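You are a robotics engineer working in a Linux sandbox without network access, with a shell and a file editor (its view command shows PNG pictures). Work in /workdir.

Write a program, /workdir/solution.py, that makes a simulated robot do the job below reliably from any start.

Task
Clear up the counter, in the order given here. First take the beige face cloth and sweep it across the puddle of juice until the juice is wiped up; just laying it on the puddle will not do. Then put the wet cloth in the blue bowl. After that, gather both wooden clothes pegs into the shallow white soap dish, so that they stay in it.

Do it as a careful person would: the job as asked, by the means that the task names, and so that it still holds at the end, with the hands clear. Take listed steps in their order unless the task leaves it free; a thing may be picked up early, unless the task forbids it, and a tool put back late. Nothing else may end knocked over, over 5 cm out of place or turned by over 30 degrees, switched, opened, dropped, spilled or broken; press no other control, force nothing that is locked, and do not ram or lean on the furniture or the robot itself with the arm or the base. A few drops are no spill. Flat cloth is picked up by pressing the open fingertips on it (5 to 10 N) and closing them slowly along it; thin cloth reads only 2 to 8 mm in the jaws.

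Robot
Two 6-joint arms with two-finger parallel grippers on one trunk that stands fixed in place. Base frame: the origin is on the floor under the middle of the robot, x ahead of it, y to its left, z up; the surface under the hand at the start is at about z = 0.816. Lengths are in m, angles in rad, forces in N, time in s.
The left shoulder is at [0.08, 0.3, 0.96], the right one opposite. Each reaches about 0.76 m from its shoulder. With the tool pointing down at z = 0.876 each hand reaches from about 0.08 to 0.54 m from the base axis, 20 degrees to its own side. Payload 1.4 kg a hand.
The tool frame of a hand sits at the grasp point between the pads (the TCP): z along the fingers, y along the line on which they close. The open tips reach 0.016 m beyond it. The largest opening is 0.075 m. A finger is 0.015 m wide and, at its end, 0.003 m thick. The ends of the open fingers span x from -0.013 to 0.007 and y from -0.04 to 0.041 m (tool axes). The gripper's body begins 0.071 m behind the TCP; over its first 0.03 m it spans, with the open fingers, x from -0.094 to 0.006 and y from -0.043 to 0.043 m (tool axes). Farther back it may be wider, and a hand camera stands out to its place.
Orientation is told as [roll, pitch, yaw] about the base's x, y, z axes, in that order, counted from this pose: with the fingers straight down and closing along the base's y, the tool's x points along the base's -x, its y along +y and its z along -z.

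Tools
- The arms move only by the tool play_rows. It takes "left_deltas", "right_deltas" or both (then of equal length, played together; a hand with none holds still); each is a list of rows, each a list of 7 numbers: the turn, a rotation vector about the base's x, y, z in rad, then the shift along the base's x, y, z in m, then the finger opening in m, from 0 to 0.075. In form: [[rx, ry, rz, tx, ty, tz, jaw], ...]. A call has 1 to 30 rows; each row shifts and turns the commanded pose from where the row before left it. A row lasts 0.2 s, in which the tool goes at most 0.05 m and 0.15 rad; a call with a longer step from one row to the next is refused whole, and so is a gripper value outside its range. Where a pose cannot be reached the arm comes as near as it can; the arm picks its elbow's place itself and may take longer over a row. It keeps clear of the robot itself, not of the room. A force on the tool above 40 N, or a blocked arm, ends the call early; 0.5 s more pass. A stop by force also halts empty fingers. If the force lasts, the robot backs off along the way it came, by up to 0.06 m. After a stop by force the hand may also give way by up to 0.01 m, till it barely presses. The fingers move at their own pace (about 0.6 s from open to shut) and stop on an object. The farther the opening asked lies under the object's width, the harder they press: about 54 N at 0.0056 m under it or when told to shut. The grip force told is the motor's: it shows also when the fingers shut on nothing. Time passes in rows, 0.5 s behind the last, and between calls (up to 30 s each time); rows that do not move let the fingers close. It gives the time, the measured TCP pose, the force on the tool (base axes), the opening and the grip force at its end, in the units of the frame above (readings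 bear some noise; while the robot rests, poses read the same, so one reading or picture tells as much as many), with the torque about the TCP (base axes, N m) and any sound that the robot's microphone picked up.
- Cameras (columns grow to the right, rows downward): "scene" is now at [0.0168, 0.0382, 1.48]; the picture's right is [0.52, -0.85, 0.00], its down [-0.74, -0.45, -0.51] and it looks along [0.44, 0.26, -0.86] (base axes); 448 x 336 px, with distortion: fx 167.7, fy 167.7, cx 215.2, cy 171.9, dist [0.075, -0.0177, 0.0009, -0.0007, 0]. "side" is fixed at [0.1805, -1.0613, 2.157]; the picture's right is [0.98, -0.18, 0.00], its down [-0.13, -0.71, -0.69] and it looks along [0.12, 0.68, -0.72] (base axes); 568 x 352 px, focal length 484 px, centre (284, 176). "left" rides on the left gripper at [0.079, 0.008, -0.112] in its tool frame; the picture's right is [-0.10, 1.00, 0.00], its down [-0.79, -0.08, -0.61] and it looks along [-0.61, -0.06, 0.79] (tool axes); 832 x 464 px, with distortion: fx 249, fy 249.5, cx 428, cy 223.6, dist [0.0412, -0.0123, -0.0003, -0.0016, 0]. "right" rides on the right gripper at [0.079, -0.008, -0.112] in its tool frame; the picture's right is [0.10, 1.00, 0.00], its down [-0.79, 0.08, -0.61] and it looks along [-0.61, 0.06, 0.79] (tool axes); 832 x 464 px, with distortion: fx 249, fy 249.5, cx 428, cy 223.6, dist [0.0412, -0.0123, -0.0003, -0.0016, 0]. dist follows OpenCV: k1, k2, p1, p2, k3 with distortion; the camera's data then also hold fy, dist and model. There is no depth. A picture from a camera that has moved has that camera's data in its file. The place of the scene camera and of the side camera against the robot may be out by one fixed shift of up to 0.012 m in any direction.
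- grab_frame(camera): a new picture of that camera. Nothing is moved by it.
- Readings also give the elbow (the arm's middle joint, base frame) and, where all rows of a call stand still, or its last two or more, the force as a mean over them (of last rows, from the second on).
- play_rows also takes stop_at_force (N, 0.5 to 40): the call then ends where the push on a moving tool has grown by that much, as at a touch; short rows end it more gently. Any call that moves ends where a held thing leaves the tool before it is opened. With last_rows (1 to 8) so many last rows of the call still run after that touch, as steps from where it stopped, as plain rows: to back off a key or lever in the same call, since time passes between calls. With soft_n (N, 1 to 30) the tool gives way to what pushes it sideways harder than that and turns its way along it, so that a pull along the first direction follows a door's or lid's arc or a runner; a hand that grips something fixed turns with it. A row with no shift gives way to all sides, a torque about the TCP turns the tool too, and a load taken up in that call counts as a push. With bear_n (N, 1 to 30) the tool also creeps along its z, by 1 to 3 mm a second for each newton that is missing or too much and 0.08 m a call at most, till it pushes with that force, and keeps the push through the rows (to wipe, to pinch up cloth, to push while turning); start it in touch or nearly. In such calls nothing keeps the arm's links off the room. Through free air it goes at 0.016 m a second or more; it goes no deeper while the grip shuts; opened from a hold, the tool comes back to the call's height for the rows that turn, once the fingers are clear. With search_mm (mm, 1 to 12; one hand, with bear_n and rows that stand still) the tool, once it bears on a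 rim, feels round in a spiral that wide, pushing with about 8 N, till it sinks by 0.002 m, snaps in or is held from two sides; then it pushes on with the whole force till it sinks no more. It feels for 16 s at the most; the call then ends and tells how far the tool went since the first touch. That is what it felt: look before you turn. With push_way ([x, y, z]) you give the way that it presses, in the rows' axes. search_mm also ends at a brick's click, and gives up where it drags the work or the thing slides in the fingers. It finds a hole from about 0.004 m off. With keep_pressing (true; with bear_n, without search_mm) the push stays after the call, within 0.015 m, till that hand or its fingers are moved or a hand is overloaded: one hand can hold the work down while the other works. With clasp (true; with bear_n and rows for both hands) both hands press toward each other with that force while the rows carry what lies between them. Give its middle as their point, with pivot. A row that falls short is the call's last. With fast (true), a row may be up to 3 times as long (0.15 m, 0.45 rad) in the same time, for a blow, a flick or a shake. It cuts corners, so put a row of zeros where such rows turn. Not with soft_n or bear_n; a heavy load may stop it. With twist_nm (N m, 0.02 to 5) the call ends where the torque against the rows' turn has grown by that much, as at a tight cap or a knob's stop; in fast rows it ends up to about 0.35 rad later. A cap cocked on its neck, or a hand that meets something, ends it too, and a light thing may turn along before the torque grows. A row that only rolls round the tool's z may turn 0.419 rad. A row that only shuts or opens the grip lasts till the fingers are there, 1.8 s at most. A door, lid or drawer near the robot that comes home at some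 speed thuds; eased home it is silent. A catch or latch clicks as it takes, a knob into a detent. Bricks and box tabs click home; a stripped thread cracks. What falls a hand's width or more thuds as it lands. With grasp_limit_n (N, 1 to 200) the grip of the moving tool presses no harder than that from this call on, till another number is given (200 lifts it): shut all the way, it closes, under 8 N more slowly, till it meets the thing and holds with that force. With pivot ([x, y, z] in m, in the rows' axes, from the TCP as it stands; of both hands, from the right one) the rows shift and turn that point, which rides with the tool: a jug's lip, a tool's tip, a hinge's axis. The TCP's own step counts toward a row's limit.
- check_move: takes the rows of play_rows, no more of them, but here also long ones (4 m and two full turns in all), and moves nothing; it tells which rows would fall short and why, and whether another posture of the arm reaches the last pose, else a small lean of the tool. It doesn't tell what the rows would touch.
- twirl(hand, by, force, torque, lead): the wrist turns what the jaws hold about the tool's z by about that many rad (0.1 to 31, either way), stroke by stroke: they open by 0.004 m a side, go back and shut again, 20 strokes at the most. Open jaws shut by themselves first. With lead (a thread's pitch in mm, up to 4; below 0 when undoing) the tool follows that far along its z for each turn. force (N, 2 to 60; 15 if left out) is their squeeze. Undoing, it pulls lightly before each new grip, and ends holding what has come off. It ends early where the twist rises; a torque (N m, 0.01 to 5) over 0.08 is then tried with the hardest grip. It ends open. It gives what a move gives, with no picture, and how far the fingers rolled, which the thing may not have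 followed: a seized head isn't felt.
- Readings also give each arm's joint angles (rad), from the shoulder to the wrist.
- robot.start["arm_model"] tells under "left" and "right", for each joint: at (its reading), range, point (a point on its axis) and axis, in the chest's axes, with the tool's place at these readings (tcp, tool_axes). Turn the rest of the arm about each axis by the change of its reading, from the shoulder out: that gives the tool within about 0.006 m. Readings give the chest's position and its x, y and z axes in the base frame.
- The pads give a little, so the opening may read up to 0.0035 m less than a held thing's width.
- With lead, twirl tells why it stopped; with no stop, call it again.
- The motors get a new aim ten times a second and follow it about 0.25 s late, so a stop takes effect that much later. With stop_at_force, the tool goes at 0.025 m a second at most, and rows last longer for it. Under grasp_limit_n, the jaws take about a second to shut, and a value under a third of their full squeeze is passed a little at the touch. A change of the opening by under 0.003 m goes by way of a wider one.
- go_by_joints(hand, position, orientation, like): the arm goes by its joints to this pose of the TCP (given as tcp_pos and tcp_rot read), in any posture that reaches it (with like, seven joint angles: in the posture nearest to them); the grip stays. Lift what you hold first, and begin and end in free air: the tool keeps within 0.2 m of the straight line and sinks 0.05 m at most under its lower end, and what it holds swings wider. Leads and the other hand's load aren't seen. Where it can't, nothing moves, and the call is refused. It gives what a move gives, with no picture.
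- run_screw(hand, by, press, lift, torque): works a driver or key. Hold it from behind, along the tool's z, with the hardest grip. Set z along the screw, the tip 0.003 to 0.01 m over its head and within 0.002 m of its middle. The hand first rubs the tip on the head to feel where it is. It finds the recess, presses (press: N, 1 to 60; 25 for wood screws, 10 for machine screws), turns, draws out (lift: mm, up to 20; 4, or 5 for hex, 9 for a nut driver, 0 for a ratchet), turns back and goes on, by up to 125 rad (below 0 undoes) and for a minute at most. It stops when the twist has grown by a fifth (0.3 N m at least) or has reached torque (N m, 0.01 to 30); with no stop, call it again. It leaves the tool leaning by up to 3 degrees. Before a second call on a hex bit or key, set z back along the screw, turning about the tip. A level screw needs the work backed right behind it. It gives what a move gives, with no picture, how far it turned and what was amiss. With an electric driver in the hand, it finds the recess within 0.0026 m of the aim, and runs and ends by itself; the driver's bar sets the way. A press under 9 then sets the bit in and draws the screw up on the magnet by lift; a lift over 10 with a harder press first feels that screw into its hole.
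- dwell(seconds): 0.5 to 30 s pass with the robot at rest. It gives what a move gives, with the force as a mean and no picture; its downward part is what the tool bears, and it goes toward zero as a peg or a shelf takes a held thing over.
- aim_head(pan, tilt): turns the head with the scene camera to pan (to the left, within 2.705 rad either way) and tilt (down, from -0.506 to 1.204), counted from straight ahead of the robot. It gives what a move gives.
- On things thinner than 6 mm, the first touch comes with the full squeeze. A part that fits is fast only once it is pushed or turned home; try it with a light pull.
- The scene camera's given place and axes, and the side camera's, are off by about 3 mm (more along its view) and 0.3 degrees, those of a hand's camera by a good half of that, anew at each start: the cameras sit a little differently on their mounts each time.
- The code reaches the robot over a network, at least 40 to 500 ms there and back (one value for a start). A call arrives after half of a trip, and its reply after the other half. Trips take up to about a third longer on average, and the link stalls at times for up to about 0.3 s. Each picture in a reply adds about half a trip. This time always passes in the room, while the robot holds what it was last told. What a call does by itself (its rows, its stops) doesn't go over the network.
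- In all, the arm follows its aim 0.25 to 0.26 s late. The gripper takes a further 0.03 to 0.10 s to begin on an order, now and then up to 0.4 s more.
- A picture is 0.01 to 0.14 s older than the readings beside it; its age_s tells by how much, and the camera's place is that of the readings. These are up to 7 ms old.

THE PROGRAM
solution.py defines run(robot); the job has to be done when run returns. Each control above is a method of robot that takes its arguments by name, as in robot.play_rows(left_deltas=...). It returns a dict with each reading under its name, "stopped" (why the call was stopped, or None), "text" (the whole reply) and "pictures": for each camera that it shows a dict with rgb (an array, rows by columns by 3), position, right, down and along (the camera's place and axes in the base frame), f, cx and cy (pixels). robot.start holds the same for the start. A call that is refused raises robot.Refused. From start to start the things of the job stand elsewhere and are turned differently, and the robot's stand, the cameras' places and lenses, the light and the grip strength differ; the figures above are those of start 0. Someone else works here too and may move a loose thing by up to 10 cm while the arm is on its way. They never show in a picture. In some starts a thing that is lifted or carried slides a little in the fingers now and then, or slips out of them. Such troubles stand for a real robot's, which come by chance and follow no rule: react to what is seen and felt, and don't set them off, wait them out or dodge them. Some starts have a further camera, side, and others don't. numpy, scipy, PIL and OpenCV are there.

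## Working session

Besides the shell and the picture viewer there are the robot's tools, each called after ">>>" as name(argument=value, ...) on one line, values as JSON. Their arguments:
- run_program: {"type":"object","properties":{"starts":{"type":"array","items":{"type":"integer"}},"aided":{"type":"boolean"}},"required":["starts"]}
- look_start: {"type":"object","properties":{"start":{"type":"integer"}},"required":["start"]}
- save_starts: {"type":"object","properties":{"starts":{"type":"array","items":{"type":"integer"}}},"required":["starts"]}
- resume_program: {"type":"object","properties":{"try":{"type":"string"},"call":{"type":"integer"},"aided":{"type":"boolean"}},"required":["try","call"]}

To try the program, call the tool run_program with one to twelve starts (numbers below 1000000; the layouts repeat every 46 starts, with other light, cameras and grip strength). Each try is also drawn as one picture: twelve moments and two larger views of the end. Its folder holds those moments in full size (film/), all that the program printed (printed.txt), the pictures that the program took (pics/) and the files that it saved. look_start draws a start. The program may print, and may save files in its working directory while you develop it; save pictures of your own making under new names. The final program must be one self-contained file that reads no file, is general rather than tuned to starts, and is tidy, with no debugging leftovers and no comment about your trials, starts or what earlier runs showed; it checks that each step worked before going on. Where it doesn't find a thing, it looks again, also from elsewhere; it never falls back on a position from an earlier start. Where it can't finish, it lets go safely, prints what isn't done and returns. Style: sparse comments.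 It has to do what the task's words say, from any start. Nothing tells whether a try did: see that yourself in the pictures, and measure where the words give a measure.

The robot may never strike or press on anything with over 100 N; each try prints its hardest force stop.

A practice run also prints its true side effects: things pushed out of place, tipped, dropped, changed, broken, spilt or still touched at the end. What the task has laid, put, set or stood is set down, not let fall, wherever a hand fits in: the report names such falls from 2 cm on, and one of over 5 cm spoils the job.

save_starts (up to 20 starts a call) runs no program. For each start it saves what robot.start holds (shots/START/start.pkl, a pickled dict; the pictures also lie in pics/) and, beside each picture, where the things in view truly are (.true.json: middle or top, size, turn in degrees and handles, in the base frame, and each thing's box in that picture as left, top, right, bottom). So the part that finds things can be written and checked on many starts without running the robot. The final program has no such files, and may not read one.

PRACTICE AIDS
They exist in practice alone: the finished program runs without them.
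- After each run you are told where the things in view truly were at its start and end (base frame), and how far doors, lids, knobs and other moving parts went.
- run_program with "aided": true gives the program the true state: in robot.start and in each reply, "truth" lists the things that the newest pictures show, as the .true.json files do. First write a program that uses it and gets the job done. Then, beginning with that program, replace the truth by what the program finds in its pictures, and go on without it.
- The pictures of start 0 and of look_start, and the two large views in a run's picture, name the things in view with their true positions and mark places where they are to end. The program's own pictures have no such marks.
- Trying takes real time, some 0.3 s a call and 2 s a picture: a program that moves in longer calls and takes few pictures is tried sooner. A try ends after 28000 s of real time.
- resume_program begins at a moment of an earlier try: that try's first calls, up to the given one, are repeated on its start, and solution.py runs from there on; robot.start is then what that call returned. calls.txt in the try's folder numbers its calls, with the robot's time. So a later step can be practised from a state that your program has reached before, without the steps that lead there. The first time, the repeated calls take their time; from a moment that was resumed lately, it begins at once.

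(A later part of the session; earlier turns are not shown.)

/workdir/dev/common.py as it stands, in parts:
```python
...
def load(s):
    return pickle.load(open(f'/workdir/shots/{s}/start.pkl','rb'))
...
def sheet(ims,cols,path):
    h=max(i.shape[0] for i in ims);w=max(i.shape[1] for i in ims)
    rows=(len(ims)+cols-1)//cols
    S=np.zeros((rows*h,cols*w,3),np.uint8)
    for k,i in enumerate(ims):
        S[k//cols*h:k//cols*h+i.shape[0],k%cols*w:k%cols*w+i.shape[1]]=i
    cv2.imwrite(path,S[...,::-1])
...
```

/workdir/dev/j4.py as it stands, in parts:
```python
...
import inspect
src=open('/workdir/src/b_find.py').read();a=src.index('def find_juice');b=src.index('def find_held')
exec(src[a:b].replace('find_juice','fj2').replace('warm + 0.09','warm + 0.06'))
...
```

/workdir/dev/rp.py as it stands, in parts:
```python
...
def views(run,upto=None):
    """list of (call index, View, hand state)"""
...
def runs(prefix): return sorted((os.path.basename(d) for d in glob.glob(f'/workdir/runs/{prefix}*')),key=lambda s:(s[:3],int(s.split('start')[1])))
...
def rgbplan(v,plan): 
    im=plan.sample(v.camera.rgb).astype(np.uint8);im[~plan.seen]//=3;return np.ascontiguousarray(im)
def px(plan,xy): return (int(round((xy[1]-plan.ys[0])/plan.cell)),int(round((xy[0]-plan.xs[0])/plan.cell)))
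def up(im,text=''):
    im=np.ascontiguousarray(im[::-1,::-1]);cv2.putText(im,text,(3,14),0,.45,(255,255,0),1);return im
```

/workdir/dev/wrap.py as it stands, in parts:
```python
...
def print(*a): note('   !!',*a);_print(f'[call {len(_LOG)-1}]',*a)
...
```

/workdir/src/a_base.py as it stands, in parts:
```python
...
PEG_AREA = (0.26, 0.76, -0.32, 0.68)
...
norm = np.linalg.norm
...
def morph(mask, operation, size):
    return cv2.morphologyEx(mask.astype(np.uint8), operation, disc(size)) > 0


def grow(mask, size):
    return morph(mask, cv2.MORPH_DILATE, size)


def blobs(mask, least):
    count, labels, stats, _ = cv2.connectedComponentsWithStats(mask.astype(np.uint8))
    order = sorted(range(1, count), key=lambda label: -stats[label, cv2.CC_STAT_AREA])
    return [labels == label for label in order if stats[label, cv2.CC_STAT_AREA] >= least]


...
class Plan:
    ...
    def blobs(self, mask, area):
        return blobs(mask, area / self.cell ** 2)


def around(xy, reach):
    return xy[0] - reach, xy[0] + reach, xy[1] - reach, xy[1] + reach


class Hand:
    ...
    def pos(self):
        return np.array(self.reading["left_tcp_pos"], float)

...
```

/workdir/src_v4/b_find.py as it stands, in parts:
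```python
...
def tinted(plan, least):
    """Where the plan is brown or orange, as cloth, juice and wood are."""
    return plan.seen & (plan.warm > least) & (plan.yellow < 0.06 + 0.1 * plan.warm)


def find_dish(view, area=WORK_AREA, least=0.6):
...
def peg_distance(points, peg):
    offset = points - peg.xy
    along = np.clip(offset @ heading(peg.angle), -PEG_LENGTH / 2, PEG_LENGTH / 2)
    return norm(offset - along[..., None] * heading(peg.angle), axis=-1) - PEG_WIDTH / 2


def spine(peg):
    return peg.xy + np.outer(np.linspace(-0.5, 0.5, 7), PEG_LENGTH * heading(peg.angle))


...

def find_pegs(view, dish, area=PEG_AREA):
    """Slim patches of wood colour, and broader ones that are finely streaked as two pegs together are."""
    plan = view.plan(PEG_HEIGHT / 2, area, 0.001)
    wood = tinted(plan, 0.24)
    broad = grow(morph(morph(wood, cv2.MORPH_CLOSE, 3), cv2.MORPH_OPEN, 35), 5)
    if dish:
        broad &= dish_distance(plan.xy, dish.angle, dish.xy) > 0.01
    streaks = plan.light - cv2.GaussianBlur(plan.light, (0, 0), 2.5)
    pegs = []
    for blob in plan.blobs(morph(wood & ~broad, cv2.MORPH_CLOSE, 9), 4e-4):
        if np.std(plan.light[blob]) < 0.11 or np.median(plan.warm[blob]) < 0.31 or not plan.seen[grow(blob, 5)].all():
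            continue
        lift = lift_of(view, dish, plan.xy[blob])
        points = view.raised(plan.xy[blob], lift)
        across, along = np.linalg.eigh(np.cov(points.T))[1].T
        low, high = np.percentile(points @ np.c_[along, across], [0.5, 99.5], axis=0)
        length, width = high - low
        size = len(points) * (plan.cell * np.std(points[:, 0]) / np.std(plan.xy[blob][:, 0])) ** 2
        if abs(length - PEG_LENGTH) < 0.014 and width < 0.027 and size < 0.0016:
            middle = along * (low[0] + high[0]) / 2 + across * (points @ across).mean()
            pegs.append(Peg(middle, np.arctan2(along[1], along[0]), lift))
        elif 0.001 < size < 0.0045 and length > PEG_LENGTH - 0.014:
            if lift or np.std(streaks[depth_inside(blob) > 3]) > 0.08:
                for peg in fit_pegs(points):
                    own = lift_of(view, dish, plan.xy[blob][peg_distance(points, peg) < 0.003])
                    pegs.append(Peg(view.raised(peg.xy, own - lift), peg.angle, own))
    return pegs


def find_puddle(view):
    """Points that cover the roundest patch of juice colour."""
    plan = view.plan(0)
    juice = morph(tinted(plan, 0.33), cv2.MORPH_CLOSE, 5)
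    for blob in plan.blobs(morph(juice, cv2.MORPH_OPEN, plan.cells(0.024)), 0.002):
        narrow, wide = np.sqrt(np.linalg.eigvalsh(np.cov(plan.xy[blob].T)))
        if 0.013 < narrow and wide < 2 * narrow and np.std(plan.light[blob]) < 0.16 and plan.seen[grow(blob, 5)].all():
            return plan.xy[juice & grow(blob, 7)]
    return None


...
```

```bash
cd /workdir/dev && cat > t43.py <<'E'
from rp import *
import re
ims=[]
for r in runs('02'):
    if r<'023': continue
    N=open(f'/workdir/runs/{r}/notes.txt').read().split('\n')
    cs=[]
    for i,l in enumerate(N):
        if 'peg is not seen' in l: cs.append(int([x for x in N[:i] if 'grab_frame' in x][-1].split()[0]))
    if not cs: continue
    for v in views(r,max(cs)+1):
        if v.call in cs:
            plan=v.plan(.005,around(v.pos,.12),.001);im=rgbplan(v,plan);ims.append(up(im.copy(),f'{r[9:]} {v.call}'))
            wood=tinted(plan,.24);im[wood]=(0,255,0);ims.append(up(im))
            for b in plan.blobs(morph(wood,cv2.MORPH_CLOSE,9),3e-4):
                p=plan.xy[b];e=np.linalg.eigh(np.cov(p.T))[1];lo,hi=np.percentile(p@e,[.5,99.5],axis=0)
                print(r,v.call,p.mean(0),'wl',hi-lo,b.sum(),'std',np.std(plan.light[b]).round(2),'warm',np.median(plan.warm[b]).round(2),plan.seen[grow(b,5)].all())
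sheet(ims,6,'a.png')
E
python3 t43.py
```

```text
026_start1038 45 [0.494 0.334] wl [0.011 0.077] 873 std 0.1 warm 0.55 True
026_start1045 39 [0.497 0.038] wl [0.055 0.09 ] 3600 std 0.23 warm 0.28 True
026_start1045 39 [0.398 0.071] wl [0.014 0.068] 899 std 0.2 warm 0.42 False
027_start1043 96 [0.592 0.44 ] wl [0.016 0.076] 1193 std 0.26 warm 0.45 True
027_start1043 96 [0.531 0.418] wl [0.014 0.068] 882 std 0.27 warm 0.46 False
027_start1045 47 [0.503 0.05 ] wl [0.046 0.077] 1889 std 0.22 warm 0.28 True
027_start1045 47 [0.398 0.072] wl [0.014 0.067] 894 std 0.2 warm 0.42 False
027_start1045 114 [0.48  0.423] wl [0.018 0.078] 1391 std 0.25 warm 0.52 True
027_start1045 114 [0.505 0.337] wl [0.014 0.07 ] 983 std 0.22 warm 0.44 False
```

View /workdir/dev/a.png

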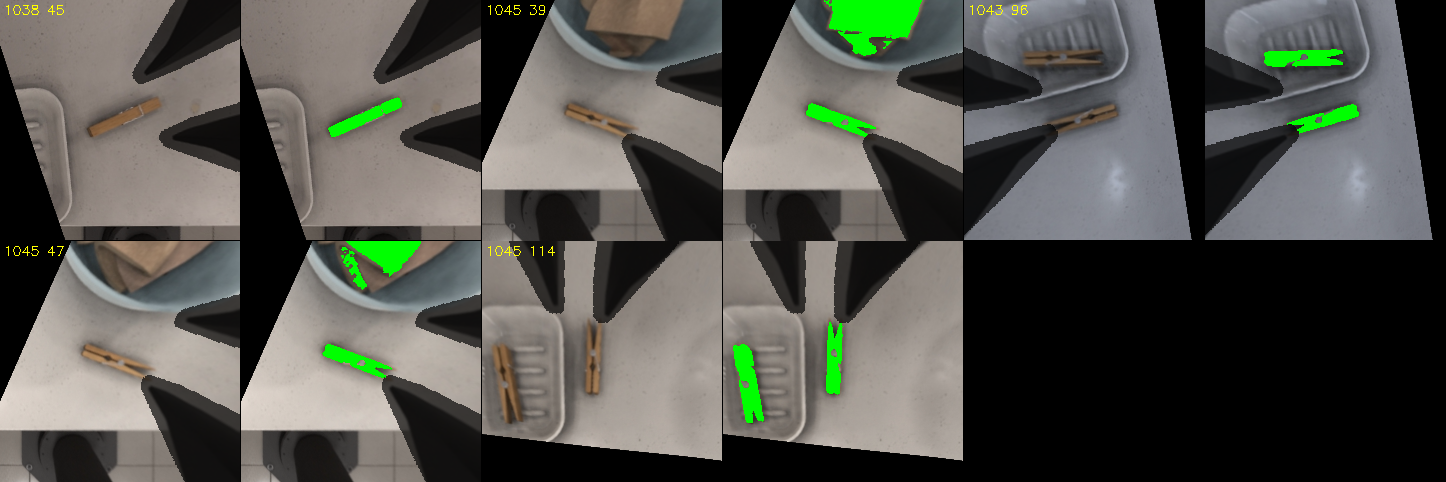

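```bash
cd /workdir/dev && cat > t44.py <<'E'
from rp import *
import inspect
src=open('/workdir/src/b_find.py').read()
i=src.index('def find_pegs');j=src.index('def find_puddle')
exec(src[i:j].replace('def find_pegs','def find_new').replace('< 0.11 or','< 0.05 or').replace('not plan.seen[grow(blob, 5)].all()','plan.seen[grow(blob, 5)].mean() < 0.97'))
ims=[]
for r in sys.argv[2:]:
  for r in runs(r):
    N=open(f'/workdir/runs/{r}/notes.txt').read()
    dish=None
    for v in views(r)[1:]:
        dish=find_dish(v,PEG_AREA) or dish if v.pos[2]>1.0 and v.opening<.001 else dish
        a=find_pegs(v,dish);b=find_new(v,dish)
        for p in b:
            if all(norm(p.xy-q.xy)>.004 for q in a):
                plan=v.plan(.005+p.lift,around(p.xy,.06),.001);im=rgbplan(v,plan)
                m=tinted(plan,.24)&(peg_distance(plan.xy,p)<.004)
                for e in spine(p)[[0,-1]]: cv2.circle(im,px(plan,e),2,(0,255,0),-1)
                im=up(im,f'{r[9:]} {v.call}');cv2.putText(im,f'{np.std(plan.light[m]):.2f}',(3,114),0,.45,(255,255,0),1);ims.append(im)
pickle.dump(ims,open(sys.argv[1],'wb'))
E
(timeout 560 python3 t44.py /tmp/n1.pkl 024 025_start102 & timeout 560 python3 t44.py /tmp/n2.pkl 026 025_start103; wait); python3 - <<'E'
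import pickle
from common import sheet
ims=pickle.load(open('/tmp/n1.pkl','rb'))+pickle.load(open('/tmp/n2.pkl','rb'));print(len(ims));sheet(ims,12,'a.png')
E
```

```text
Traceback (most recent call last):
  File "<stdin>", line 3, in <module>
FileNotFoundError: [Errno 2] No such file or directory: '/tmp/n1.pkl'
```

View /workdir/dev/a.png

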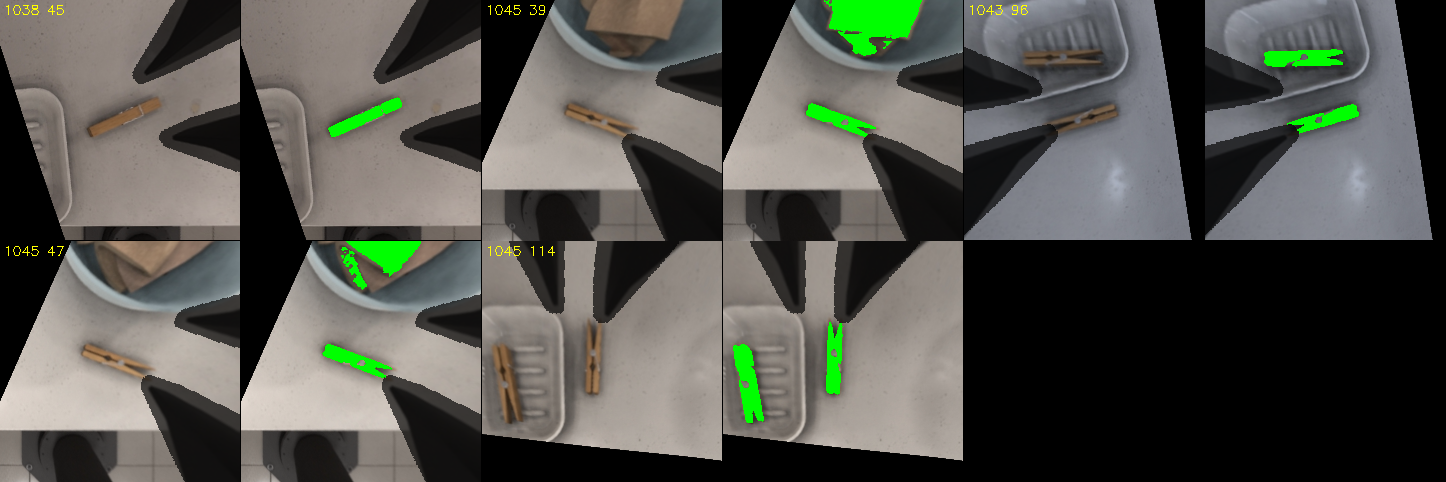

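```bash
cd /workdir/dev && export OMP_NUM_THREADS=1 OPENBLAS_NUM_THREADS=1 && (python3 t44.py /tmp/n1.pkl 024 025_start102 & python3 t44.py /tmp/n2.pkl 026 025_start103; wait); python3 - <<'E'
import pickle
from common import sheet
ims=pickle.load(open('/tmp/n1.pkl','rb'))+pickle.load(open('/tmp/n2.pkl','rb'));print(len(ims));sheet(ims,12,'b.png')
E
```

```text
Still running in the background as job /tmp/bash_jobs.1000/b63ca1e6c714 (pid 9616).
```

```bash
cat /tmp/bash_jobs.1000/b63ca1e6c714/std*
```

```text
86
```

View /workdir/dev/b.png

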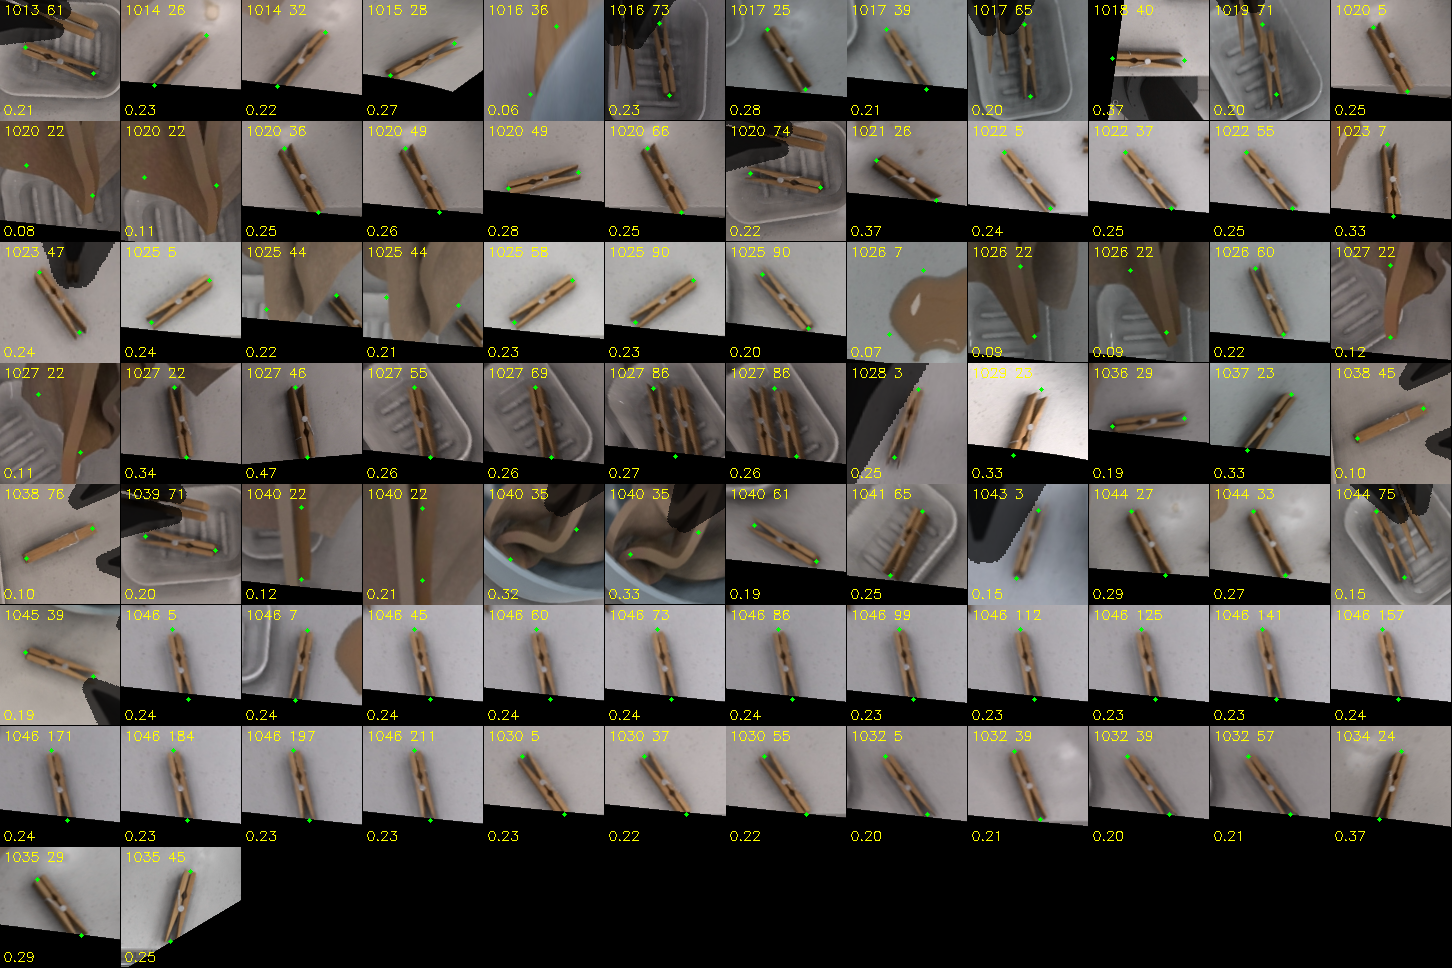

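```bash
cd /workdir; ls; wc -l src/*; cat src/a_base.py src/b_find.py
```

```text
__pycache__
dev
mk.sh
pics
runs
shots
solution.py
src
src_v1
src_v2
src_v3
src_v4
start0
  400 src/a_base.py
  226 src/b_find.py
  280 src/c_plan.py
  335 src/d_job.py
 1241 total
"""Wipe up the juice with the face cloth, put the cloth in the bowl, then the pegs in the soap dish.

The left arm does the work and its camera does the measuring. The wrist's angle error is
read off the room's straight edges, and things are found in plan views of the counter.
"""
from collections import namedtuple
from contextlib import suppress
from copy import copy
from itertools import product

import cv2
import numpy as np
from scipy.spatial import cKDTree
from scipy.spatial.transform import Rotation

COUNTER = 0.816
PEG_LENGTH, PEG_WIDTH, PEG_HEIGHT = 0.072, 0.012, 0.010
DISH_HALF, DISH_CORNER, DISH_HEIGHT = np.array([0.0625, 0.045]), 0.026, 0.024
IN_DISH, ON_RIM = 0.009, 0.022
BOWL_RADIUS, BOWL_HEIGHT = 0.084, 0.071
WORK_AREA = (0.28, 0.98, -0.32, 0.68)
PEG_AREA = (0.26, 0.76, -0.32, 0.68)
DOWN = np.diag([-1.0, 1.0, -1.0])
UP = np.array([0.0, 0.0, 1.0])
deg = np.radians
norm = np.linalg.norm


class Setback(Exception):
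    pass


def turn(vector):
    return cv2.Rodrigues(np.array(vector, float))[0]


def turn_between(start, end):
    return Rotation.from_matrix(end @ start.T).as_rotvec()


def heading(angle):
    return np.array([np.cos(angle), np.sin(angle)])


def at(xy, height):
    return np.array([xy[0], xy[1], COUNTER + height])


def attitude(yaw, lean=0.0, bank=0.0):
    """Tool rotation: the camera faces along yaw, lean swings the fingers that way, bank to the left."""
    return turn([0, 0, yaw]) @ turn([bank, 0, 0]) @ turn([0, -lean, 0]) @ DOWN


def hand_parts(opening):
    """Corner points of the two fingers and of the palm, in the tool frame."""
    half = opening / 2
    sections = [(0.016, -0.013, 0.003), (-0.035, -0.036, 0.016), (-0.071, -0.094, 0.023)]
    finger = np.array([(x, half + y, z) for z, back, thick in sections
                       for x in (back, 0.007) for y in (0, thick)])
    palm = np.array(list(product((-0.094, 0.006), (-0.044, 0.044), (-0.071, -0.101))))
    return finger, finger * [1, -1, 1], palm


class Arm:
    """Kinematics with narrowed joint ranges: a nearly straight elbow makes the readings unreliable."""

    def __init__(self, model, chest):
        limits = np.array(model["range"])
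        self.joints = np.flatnonzero(limits[:, 1] > limits[:, 0])
        self.rest = np.array(model["at"])[self.joints]
        self.points = np.array(model["point"])[self.joints] + chest
        axes = np.array(model["axis"])[self.joints]
        self.axes = axes / norm(axes, axis=1)[:, None]
        self.tcp = np.array(model["tcp"]) + chest
        self.rot = Rotation.from_matrix(np.array(model["tool_axes"]).T).as_matrix()
        self.low = limits[self.joints, 0] + [0.1, 0.1, 0.65, 0.1, 0.1, 0.1]
        self.high = limits[self.joints, 1] - 0.1

    def forward(self, q):
        rot, shift, points, axes = np.eye(3), np.zeros(3), [], []
        for point, axis, angle in zip(self.points, self.axes, q - self.rest):
            points.append(rot @ point + shift)
            axes.append(rot @ axis)
            rot = rot @ turn(axis * angle)
            shift = points[-1] - rot @ point
        return rot @ self.tcp + shift, rot @ self.rot, np.array(points), np.array(axes)

    def solve(self, pos, rot, guess=None):
        q, last = self.rest if guess is None else guess, np.inf
        for count in range(25):
            now, now_rot, points, axes = self.forward(q)
            error = np.r_[pos - now, 0.3 * turn_between(now_rot, rot)]
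            if norm(error) < 3e-4:
                return q
            if count > 5 and norm(error) > 0.95 * last:
                break
            last = norm(error)
            jacobian = np.c_[np.cross(axes, now - points), 0.3 * axes].T
            step = np.linalg.solve(jacobian.T @ jacobian + 2e-5 * np.eye(6), jacobian.T @ error)
            q = np.clip(q + step / max(1.0, np.abs(step).max() / 0.5), self.low, self.high)
        return None

    def bearing(self, pos):
        return np.arctan2(pos[1] - self.points[0, 1], pos[0] - self.points[0, 0])


class Camera:
    def __init__(self, picture):
        self.rgb = np.ascontiguousarray(picture["rgb"], np.uint8)
        self.position = np.array(picture["position"], float)
        self.axes = np.array([picture[key] for key in ("right", "down", "along")], float)
        self.focal = np.array([picture["f"], picture.get("fy", picture["f"])])
        self.centre = np.array([picture["cx"], picture["cy"]])
        self.dist = np.array(picture.get("dist", np.zeros(5)), float)

    def project(self, points):
        local = (np.asarray(points) - self.position) @ self.axes.T
        flat = local[..., :2] / np.maximum(local[..., 2:], 1e-3)
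        x, y = flat[..., 0], flat[..., 1]
        k1, k2, p1, p2, k3 = self.dist
        r2 = np.minimum(x * x + y * y, 4.0)
        radial = 1 + r2 * (k1 + r2 * (k2 + r2 * k3))
        bent = np.stack([x * radial + 2 * p1 * x * y + p2 * (r2 + 2 * x * x),
                         y * radial + p1 * (r2 + 2 * y * y) + 2 * p2 * x * y], -1)
        return np.clip(bent * self.focal + self.centre, -5000, 5000)

    def rays(self, pixels):
        matrix = np.diag([*self.focal, 1.0])
        matrix[:2, 2] = self.centre
        flat = cv2.undistortPoints(np.array(pixels, float).reshape(-1, 1, 2), matrix, self.dist)
        return np.c_[flat.reshape(-1, 2), np.ones(len(flat))] @ self.axes

    def outline(self, points):
        mask = np.zeros(self.rgb.shape[:2], np.uint8)
        cv2.fillConvexPoly(mask, cv2.convexHull(self.project(points).round().astype(np.int32)), 1)
        return mask > 0

    def edge_planes(self, hidden):
        """Normals of the planes through the camera and each straight edge, and the edges' lengths."""
        grey = cv2.cvtColor(self.rgb, cv2.COLOR_RGB2GRAY)
        grey = np.clip(grey * (192 / max(np.median(grey), 40)) - 50, 0, 255).astype(np.uint8)
        lines = cv2.createLineSegmentDetector(cv2.LSD_REFINE_STD, 0.8, 0.6, 1.0).detect(grey)[0]
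        if lines is None:
            return np.zeros((0, 3)), np.zeros(0)
        lines = lines.reshape(-1, 2, 2)
        length = norm(lines[:, 0] - lines[:, 1], axis=1)
        column, row = np.clip(lines.mean(1), 0, np.array(grey.shape[::-1]) - 1).astype(int).T
        keep = (length > 18) & ~hidden[row, column]
        normals = np.cross(self.rays(lines[:, 0]), self.rays(lines[:, 1]))[keep]
        return normals / norm(normals, axis=1)[:, None], np.minimum(length[keep], 150)


class WristError:
    """Offsets of the three wrist joints that make the room's edges run along the base axes."""

    def __init__(self):
        self.offsets = np.zeros(3)
        self.samples = []

    def add(self, normals, weights, wrist_axes):
        self.samples = self.samples[:3] + self.samples[3:][-8:] + [(normals, weights, wrist_axes)]
        if len(self.samples) <= 3:
            grid = np.array(list(product(deg(np.arange(-9.0, 9.1)), repeat=3)))
            score = np.zeros(len(grid))
            for normals, weights, axes in self.samples:
                turns = Rotation.from_rotvec(grid @ axes).as_matrix().astype(np.float32)
                miss = np.abs(turns @ normals.T.astype(np.float32)).min(1)
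                score += np.exp(-0.5 * (miss / 0.012) ** 2) @ weights
            self.offsets = grid[np.argmax(score * np.exp(-0.5 * (norm(grid, axis=1) / 0.25) ** 2))]
        for spread in (0.012, 0.009, 0.007, 0.007):
            matrix, gradient = np.eye(3), np.zeros(3)
            for normals, weights, axes in self.samples:
                turned = normals @ turn(self.offsets @ axes).T
                nearest = np.eye(3)[np.abs(turned).argmin(1)]
                miss = (turned * nearest).sum(1)
                jacobian = np.cross(turned, nearest) @ axes.T
                weighted = jacobian.T * weights * np.exp(-0.5 * (miss / spread) ** 2)
                matrix += weighted @ jacobian
                gradient += weighted @ miss
            self.offsets = self.offsets - np.linalg.solve(matrix, gradient)

    def rotation(self, wrist_axes):
        return turn(self.offsets @ wrist_axes)


def disc(size):
    size = int(size) | 1
    return cv2.getStructuringElement(cv2.MORPH_ELLIPSE, (size, size))


def morph(mask, operation, size):
    return cv2.morphologyEx(mask.astype(np.uint8), operation, disc(size)) > 0


def grow(mask, size):
    return morph(mask, cv2.MORPH_DILATE, size)


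def blobs(mask, least):
    count, labels, stats, _ = cv2.connectedComponentsWithStats(mask.astype(np.uint8))
    order = sorted(range(1, count), key=lambda label: -stats[label, cv2.CC_STAT_AREA])
    return [labels == label for label in order if stats[label, cv2.CC_STAT_AREA] >= least]


def depth_inside(mask):
    return cv2.distanceTransform(np.pad(mask, 1).astype(np.uint8), cv2.DIST_L2, 5)[1:-1, 1:-1]


class View:
    """A picture as log brightness, warmth (red over blue) and yellowness, with the hand masked out."""

    def __init__(self, camera, hidden, cast=None):
        self.camera, self.hidden = camera, hidden
        red, green, blue = np.log(cv2.GaussianBlur(camera.rgb.astype(np.float32), (0, 0), 0.6) + 8).transpose(2, 0, 1)
        self.layers = np.dstack([(red + green + blue) / 3, red - blue, green - (red + blue) / 2, ~hidden])
        if cast is None:
            plan = self.plan(0, cell=0.004)
            bright = plan.seen & (plan.light >= np.median(plan.light[plan.seen]))
            cast = np.median(plan.warm[bright]), np.median(plan.yellow[bright])
        self.cast = cast
        self.layers[..., 1:3] -= cast

    def plan(self, height, area=WORK_AREA, cell=0.002):
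        return Plan(self, height, area, cell)

    def raised(self, xy, height):
        """Where the line of sight to a point of the counter passes that height."""
        eye = self.camera.position
        return xy + (eye[:2] - xy) * height / (eye[2] - COUNTER)


class Plan:
    """A view resampled on a level plane: rows run along x, columns along y."""

    def __init__(self, view, height, area, cell):
        self.cell = cell
        self.xs, self.ys = np.arange(area[0], area[1], cell), np.arange(area[2], area[3], cell)
        self.xy = np.dstack(np.meshgrid(self.xs, self.ys, indexing="ij"))
        points = np.dstack([self.xy, np.full(self.xy.shape[:2], COUNTER + height)])
        self.pixels = view.camera.project(points).astype(np.float32)
        self.light, self.warm, self.yellow, seen = self.sample(view.layers).transpose(2, 0, 1).copy()
        self.seen = seen > 0.99

    def sample(self, image):
        return cv2.remap(image.astype(np.float32), self.pixels, None, cv2.INTER_LINEAR)

    def cells(self, length):
        return max(1, round(length / self.cell))

    def blobs(self, mask, area):
        return blobs(mask, area / self.cell ** 2)


def around(xy, reach):
    return xy[0] - reach, xy[0] + reach, xy[1] - reach, xy[1] + reach


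class Hand:
    """Moves the left hand in true poses and takes its pictures."""

    def __init__(self, robot):
        self.robot, self.reading = robot, robot.start
        self.arm = Arm(robot.start["arm_model"]["left"], np.array(robot.start["chest position"]))
        self.error = WristError()
        self.jaw = float(np.clip(self.opening, 0, 0.075))
        self.cast = None
        self.take_pose()

    def take_pose(self):
        self.target, self.target_rot = self.pos, self.read_rot

    @property
    def pos(self):
        return np.array(self.reading["left_tcp_pos"], float)

    @property
    def read_rot(self):
        return Rotation.from_euler("xyz", self.reading["left_tcp_rot"]).as_matrix() @ DOWN

    @property
    def fix(self):
        return self.error.rotation(self.wrist_axes)

    @property
    def wrist_axes(self):
        return self.arm.forward(np.array(self.reading["left_joint angles"])[self.arm.joints])[3][3:]

    @property
    def goal(self):
        return self.target, self.fix @ self.target_rot

    @property
    def opening(self):
        return self.reading["left_opening"]

    def aim(self, pos, rot):
        """The rotation to ask for so that the tool truly has rot, or None where it is out of reach."""
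        asked = self.fix.T @ rot
        q = self.arm.solve(pos, asked)
        if q is not None:
            asked = self.error.rotation(self.arm.forward(q)[3][3:]).T @ rot
            q = self.arm.solve(pos, asked, q)
        return None if q is None else asked

    def reaches(self, pos, rot):
        return self.aim(pos, rot) is not None

    def leaned(self, pos, rot):
        """Rot, leaned away from the shoulder as little as it takes to reach pos."""
        side = np.r_[heading(self.arm.bearing(pos) - np.pi / 2), 0]
        for coarse in range(0, 97, 8):
            if self.reaches(pos, turn(side * deg(coarse)) @ rot):
                options = (turn(side * deg(fine)) @ rot for fine in range(max(coarse - 6, 0), coarse + 1, 2))
                return next(option for option in options if self.reaches(pos, option))
        raise Setback("a place is out of reach")

    def posture(self, pos, rot):
        """The tool's tilt and yaw against the line from the shoulder, which blend within the wrist's range."""
        local = turn(-self.arm.bearing(pos) * UP) @ rot @ DOWN
        axis = np.cross(UP, local[:, 2])
        tilt = axis / max(norm(axis), 1e-9) * np.arctan2(norm(axis), local[2, 2])
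        spin = turn(-tilt) @ local
        return tilt + np.arctan2(spin[1, 0], spin[0, 0]) * UP

    def rotation(self, pos, posture):
        return turn(self.arm.bearing(pos) * UP) @ turn(posture * (1 - UP)) @ turn(posture * UP) @ DOWN

    def course(self, poses, step):
        """Close-set poses on straight lines through the given ones, leaned wherever the reach calls for it."""
        course, (start, start_rot) = [], self.goal
        for end, end_rot in poses:
            first, last = self.posture(start, start_rot), self.posture(end, end_rot)
            count = int(max(norm(end - start) / step, norm(last - first) / 0.11) + 0.999)
            for part in np.linspace(0, 1, count + 1)[1:]:
                pos = start + part * (end - start)
                course.append((pos, self.leaned(pos, self.rotation(pos, first + part * (last - first)))))
            start, start_rot = end, end_rot
        return course

    def play(self, rows):
        for first in range(0, len(rows), 30):
            part = [[float(value) for value in row] for row in rows[first:first + 30]]
            self.reading = self.robot.play_rows(left_deltas=part)
            self.jaw = part[-1][6]
            for row in part:
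                self.target, self.target_rot = self.target + row[3:6], turn(row[:3]) @ self.target_rot
            short = "out of reach" in self.reading["text"] or norm(self.target - self.pos) > 0.06
            if self.reading["stopped"] or short:
                self.take_pose()
                raise Setback(f"a move was cut short ({self.reading['stopped'] or 'the arm fell behind'})")

    def follow(self, course, jaw=None):
        pos, asked, rows = self.target, self.target_rot, []
        for point, rot in course:
            wanted = self.aim(point, rot)
            delta = np.r_[turn_between(asked, wanted), point - pos]
            pieces = int(norm(delta[:3]) / 0.14) + 1
            rows += [[*delta / pieces, self.jaw if jaw is None else jaw]] * pieces
            pos, asked = point, wanted
        self.play(rows)

    def move(self, *poses, step=0.015):
        self.follow(self.course(poses, step))

    def shift(self, offset, step=0.01):
        count = int(norm(offset) / step) + 1
        self.play([[0, 0, 0, *np.array(offset) / count, self.jaw]] * count)

    def approach(self, pos, rot, tolerance=0.003):
        """Go to a nearby pose and take up what the soft joints leave between the tool and pos."""
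        self.move((pos + np.clip(self.target - self.pos, -0.025, 0.025), rot), step=0.012)
        for _ in range(3):
            if norm(pos - self.pos) > tolerance:
                self.shift(np.clip(pos - self.pos, -0.012, 0.012))

    def press(self, depth, give):
        """Go down by depth, and on until the tips bear: the force shows it, or the soft arm trails by give."""
        self.shift(-depth * UP, 0.006)
        for _ in range(3):
            if self.pos[2] - self.target[2] < give and self.reading["left_wrist_force"][2] < 4.5:
                self.shift(-0.006 * UP)

    def set_jaw(self, *openings):
        self.play([[0] * 6 + [opening] for opening in openings])

    def view(self, picture):
        camera = Camera(picture)
        hidden = np.zeros(camera.rgb.shape[:2], bool)
        barrel = np.array(list(product((-0.075, -0.013), (-0.031, 0.031), (-0.09, -0.16))))
        for part in (*hand_parts(self.opening), barrel):
            hidden |= camera.outline(self.pos + part @ self.read_rot.T)
        hidden = grow(hidden, 13)
        self.error.add(*camera.edge_planes(hidden), self.wrist_axes)
        fix = self.fix
        camera.position = self.pos + fix @ (camera.position - self.pos)
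        camera.axes = camera.axes @ fix.T
        return View(camera, hidden, self.cast)

    def look(self):
        return self.view(self.robot.grab_frame(camera="left")["pictures"]["left"])


Peg = namedtuple("Peg", "xy angle lift", defaults=[0])
Dish = namedtuple("Dish", "xy angle score")
Bowl = namedtuple("Bowl", "xy rim score")
Cloth = namedtuple("Cloth", "plan mask")


def dish_distance(points, angle, middle=0):
    """Signed distance from the dish's rim, negative inside."""
    offset = points - middle
    local = np.stack([offset @ heading(angle), offset @ heading(angle + np.pi / 2)], -1)
    excess = np.abs(local) - DISH_HALF + DISH_CORNER
    return norm(np.maximum(excess, 0), axis=-1) + np.minimum(excess.max(-1), 0) - DISH_CORNER


def kernel_grid(reach, cell):
    steps = np.arange(-round(reach / cell), round(reach / cell) + 1) * cell
    return np.dstack(np.meshgrid(steps, steps, indexing="ij"))


def match(image, kernel):
    return cv2.filter2D(image.astype(np.float32), -1, kernel.astype(np.float32), borderType=cv2.BORDER_CONSTANT)


def peak(plan, score):
    index = np.unravel_index(np.argmax(score), score.shape)
    return plan.xy[index], float(score[index])


def tinted(plan, least):
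    """Where the plan is brown or orange, as cloth, juice and wood are."""
    return plan.seen & (plan.warm > least) & (plan.yellow < 0.06 + 0.1 * plan.warm)


def find_dish(view, area=WORK_AREA, least=0.6):
    plan = view.plan(DISH_HEIGHT, area)
    smooth = cv2.GaussianBlur(plan.light, (0, 0), 0.7)
    slope = np.gradient(smooth, axis=0) + 1j * np.gradient(smooth, axis=1)
    usable = ~grow(~plan.seen | (plan.warm > 0.12) | (plan.warm < -0.12), 5)
    edges = usable * slope ** 2 / (np.abs(slope) ** 2 + 0.02 ** 2)
    offsets, best = kernel_grid(0.08, plan.cell), Dish(None, 0, 0)
    for angle in deg(np.arange(0, 180, 4)):
        distance = dish_distance(offsets, angle)
        normal = np.gradient(distance, axis=0) + 1j * np.gradient(distance, axis=1)
        band = np.exp(-0.5 * ((distance + 0.002) / 0.002) ** 2)
        band /= band.sum()
        kernel = band * np.exp(2j * np.angle(normal))
        fit = match(edges.real, kernel.real) + match(edges.imag, kernel.imag)
        xy, score = peak(plan, fit / (0.4 + 0.6 * match(usable, band)))
        best = max(best, Dish(xy, angle, score), key=lambda dish: dish.score)
    return best if best.score > least else None


def find_bowl(view):
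    """The rim's height is fitted too, as the camera's own height is uncertain."""
    best = Bowl(None, 0, 0)
    for error in (0, -0.007, 0.007, 0.014):
        plan = view.plan(BOWL_HEIGHT + error)
        blue = morph(plan.seen & (plan.warm < -0.11) & (plan.yellow < 0.12), cv2.MORPH_OPEN, 3)
        other = plan.seen & ~blue & (plan.warm < 0.1)
        beyond = norm(kernel_grid(BOWL_RADIUS + 0.01, plan.cell), axis=2) - BOWL_RADIUS
        inner, outer = (ring / ring.sum() for ring in (np.abs(beyond + 0.004) <= 0.004, np.abs(beyond - 0.004) < 0.004))
        fit = match(blue * 1.0 - other, inner) - match(blue, outer)
        xy, score = peak(plan, fit / (0.5 + 0.5 * match(blue | other, inner)))
        best = max(best, Bowl(xy, BOWL_HEIGHT + error, score - 1.5 * abs(error)), key=lambda bowl: bowl.score)
    return best if best.score > 0.33 else None


def peg_distance(points, peg):
    offset = points - peg.xy
    along = np.clip(offset @ heading(peg.angle), -PEG_LENGTH / 2, PEG_LENGTH / 2)
    return norm(offset - along[..., None] * heading(peg.angle), axis=-1) - PEG_WIDTH / 2


def spine(peg):
    return peg.xy + np.outer(np.linspace(-0.5, 0.5, 7), PEG_LENGTH * heading(peg.angle))


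def alike(first, second):
    return norm(first.xy - second.xy) < 0.012 and abs(np.sin(first.angle - second.angle)) < 0.18


def apart(peg, others):
    return all(peg_distance(peg.xy, other) > 0.006 or norm(peg.xy - other.xy) > 0.025 for other in others)


def fit_pegs(points):
    """The one or two pegs that cover the points, if any do."""
    pegs = [Peg(xy, angle) for xy in points[::len(points) // 110] for angle in deg(np.arange(0, 180, 6))]
    gaps = np.array([peg_distance(points[::4], peg) for peg in pegs])
    cover = np.clip(0.75 - gaps / 0.012, 0, 1).astype(np.float32)
    single = cover.sum(1)
    union = single[:, None] + single - cover @ cover.T
    for chosen in ([single.argmax()], list(np.unravel_index(union.argmax(), union.shape))):
        if np.mean(gaps[chosen].min(0) < 0.006) > 0.88:
            return [pegs[index] for index in chosen]
    return []


def lift_of(view, dish, points):
    """How high over the counter the wood at these points lies: on it, in the dish or leaning on the rim."""
    if not dish:
        return 0
    gaps = dish_distance(view.raised(points, DISH_HEIGHT - PEG_HEIGHT / 2), dish.angle, dish.xy)
    inmost, outmost = np.percentile(gaps, [2, 98])
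    return 0 if inmost > -0.008 else IN_DISH if outmost < 0.004 else ON_RIM


def find_pegs(view, dish, area=PEG_AREA):
    """Slim patches of wood colour, and broader ones that are finely streaked as two pegs together are."""
    plan = view.plan(PEG_HEIGHT / 2, area, 0.001)
    wood = tinted(plan, 0.24)
    broad = grow(morph(morph(wood, cv2.MORPH_CLOSE, 3), cv2.MORPH_OPEN, 35), 5)
    if dish:
        broad &= dish_distance(plan.xy, dish.angle, dish.xy) > 0.01
    streaks = plan.light - cv2.GaussianBlur(plan.light, (0, 0), 2.5)
    pegs = []
    for blob in plan.blobs(morph(wood & ~broad, cv2.MORPH_CLOSE, 9), 4e-4):
        if np.std(plan.light[blob]) < 0.11 or np.median(plan.warm[blob]) < 0.31 or not plan.seen[grow(blob, 5)].all():
            continue
        lift = lift_of(view, dish, plan.xy[blob])
        points = view.raised(plan.xy[blob], lift)
        across, along = np.linalg.eigh(np.cov(points.T))[1].T
        low, high = np.percentile(points @ np.c_[along, across], [0.5, 99.5], axis=0)
        length, width = high - low
        size = len(points) * (plan.cell * np.std(points[:, 0]) / np.std(plan.xy[blob][:, 0])) ** 2
        if abs(length - PEG_LENGTH) < 0.014 and width < 0.027 and size < 0.0016:
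            middle = along * (low[0] + high[0]) / 2 + across * (points @ across).mean()
            pegs.append(Peg(middle, np.arctan2(along[1], along[0]), lift))
        elif 0.001 < size < 0.0045 and length > PEG_LENGTH - 0.014:
            if lift or np.std(streaks[depth_inside(blob) > 3]) > 0.08:
                for peg in fit_pegs(points):
                    own = lift_of(view, dish, plan.xy[blob][peg_distance(points, peg) < 0.003])
                    pegs.append(Peg(view.raised(peg.xy, own - lift), peg.angle, own))
    return pegs


def find_puddle(view):
    """Points that cover the roundest patch of juice colour."""
    plan = view.plan(0)
    juice = morph(tinted(plan, 0.33), cv2.MORPH_CLOSE, 5)
    for blob in plan.blobs(morph(juice, cv2.MORPH_OPEN, plan.cells(0.024)), 0.002):
        narrow, wide = np.sqrt(np.linalg.eigvalsh(np.cov(plan.xy[blob].T)))
        if 0.013 < narrow and wide < 2 * narrow and np.std(plan.light[blob]) < 0.16 and plan.seen[grow(blob, 5)].all():
            return plan.xy[juice & grow(blob, 7)]
    return None


def find_wall(view):
    """The y of the shaded line where the counter meets the wall on the left."""
    plan = view.plan(0, (0.4, 0.65, 0.3, 0.75))
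    dip = cv2.GaussianBlur(plan.light, (0, 0), 8) - cv2.GaussianBlur(plan.light, (0, 0), 1.5)
    profile = np.median(np.where(grow(~plan.seen, 21), 0, dip), axis=0)
    return plan.ys[np.argmax(profile)] if profile.max() > 0.07 else None


def find_cloth(view, height=0.003, area=WORK_AREA):
    """The plan and, in it, the largest broad patch of beige."""
    plan = view.plan(height, area)
    beige = tinted(plan, 0.12) & (plan.light < np.percentile(plan.light[plan.seen], 80) - 0.12)
    for blob in plan.blobs(morph(morph(beige, cv2.MORPH_CLOSE, 3), cv2.MORPH_OPEN, plan.cells(0.03)), 0.003):
        if np.percentile(plan.warm[blob], 40) < 0.42:
            return Cloth(plan, blob)
    return None


def still_lies(before, now, spot):
    """Whether a second sight of the cloth has its outline around the spot where the first had it."""
    both = (norm(now.plan.xy - spot, axis=2) < 0.09) & before.plan.seen & now.plan.seen
    return (before.mask & now.mask & both).sum() > 0.7 * ((before.mask | now.mask) & both).sum()


def find_juice(view, puddle, pegs, held=None):
    """Points near the puddle's place that still show juice, and the share of that place in sight."""
    plan = view.plan(0, around(puddle.mean(0), 0.2))
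    gap = cKDTree(puddle).query(plan.xy)[0]
    clear = plan.seen if held is None else plan.seen & ~grow(plan.sample(held) > 0, 5)
    juice, nearby = np.zeros_like(clear), clear & (gap < 0.1)
    if nearby.any():
        light, warm = np.median(plan.light[nearby]), np.percentile(plan.warm[nearby], 40)
        stains = [morph(clear & tinted(plan, warm + least), cv2.MORPH_OPEN, 3) for least in (0.06, 0.12)]
        for blob in blobs(stains[0], 1) + blobs(stains[1], 1):
            solid = np.percentile(plan.light[blob], 10) < light - 0.57 and np.std(plan.light[blob]) > 0.14
            if not solid and gap[blob].min() < 0.04:
                juice |= blob & (gap < 0.06)
    for peg in pegs:
        juice &= peg_distance(plan.xy, peg) > 0.008
    return plan.xy[juice], clear[gap < 0.025].mean()


def find_held(view, pos):
    """The pixels of what hangs from the fingertips."""
    beige = morph((view.layers[..., 1] > 0.08) & ~view.hidden, cv2.MORPH_OPEN, 5)
    column = view.camera.outline(pos + list(product((-0.025, 0.025), (-0.025, 0.025), (0, -0.1))))
    return np.any([blob for blob in blobs(beige, 200) if blob[column].any()] + [np.zeros_like(column)], axis=0)


def sideways_hang(view, pos, yaw):
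    """How far to one side of the fingers the middle of the cloth hangs."""
    plan, side = view.plan(pos[2] - COUNTER - 0.12, around(pos, 0.15)), heading(yaw + np.pi / 2)
    across = (plan.xy[plan.sample(find_held(view, pos)) > 0.5] - pos[:2]) @ side
    return side * np.clip(np.percentile(across, [2, 98]).mean() if len(across) else 0, -0.02, 0.02)


def find_stowed(view, bowl):
    """Points of the cloth in or over the bowl, at the height of its rim."""
    plan = view.plan(bowl.rim, around(bowl.xy, 0.2))
    inner = norm(plan.xy - bowl.xy, axis=2) < BOWL_RADIUS - 0.015
    beige = morph(tinted(plan, 0.08), cv2.MORPH_OPEN, 5)
    return plan.xy[np.any([blob for blob in plan.blobs(beige, 3e-4) if blob[inner].any()] + [inner & False], axis=0)]


def find_overhang(view, bowl):
    """The direction in which cloth hangs over the half of the rim that faces the camera, if any does."""
    offsets = find_stowed(view, bowl) - bowl.xy
    facing = offsets @ (view.camera.position[:2] - bowl.xy) > 0
    outside = offsets[facing & (norm(offsets, axis=1) > BOWL_RADIUS + 0.003)]
    return outside.mean(0) / norm(outside.mean(0)) if len(outside) > 60 else None


def find_clutter(view):
    """Points of the counter that coloured or dark things cover."""
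    plan = view.plan(0, cell=0.005)
    odd = (np.abs(plan.warm) > 0.3) | (np.abs(plan.yellow) > 0.12)
    return plan.xy[morph(odd & plan.seen, cv2.MORPH_OPEN, plan.cells(0.025))]
```

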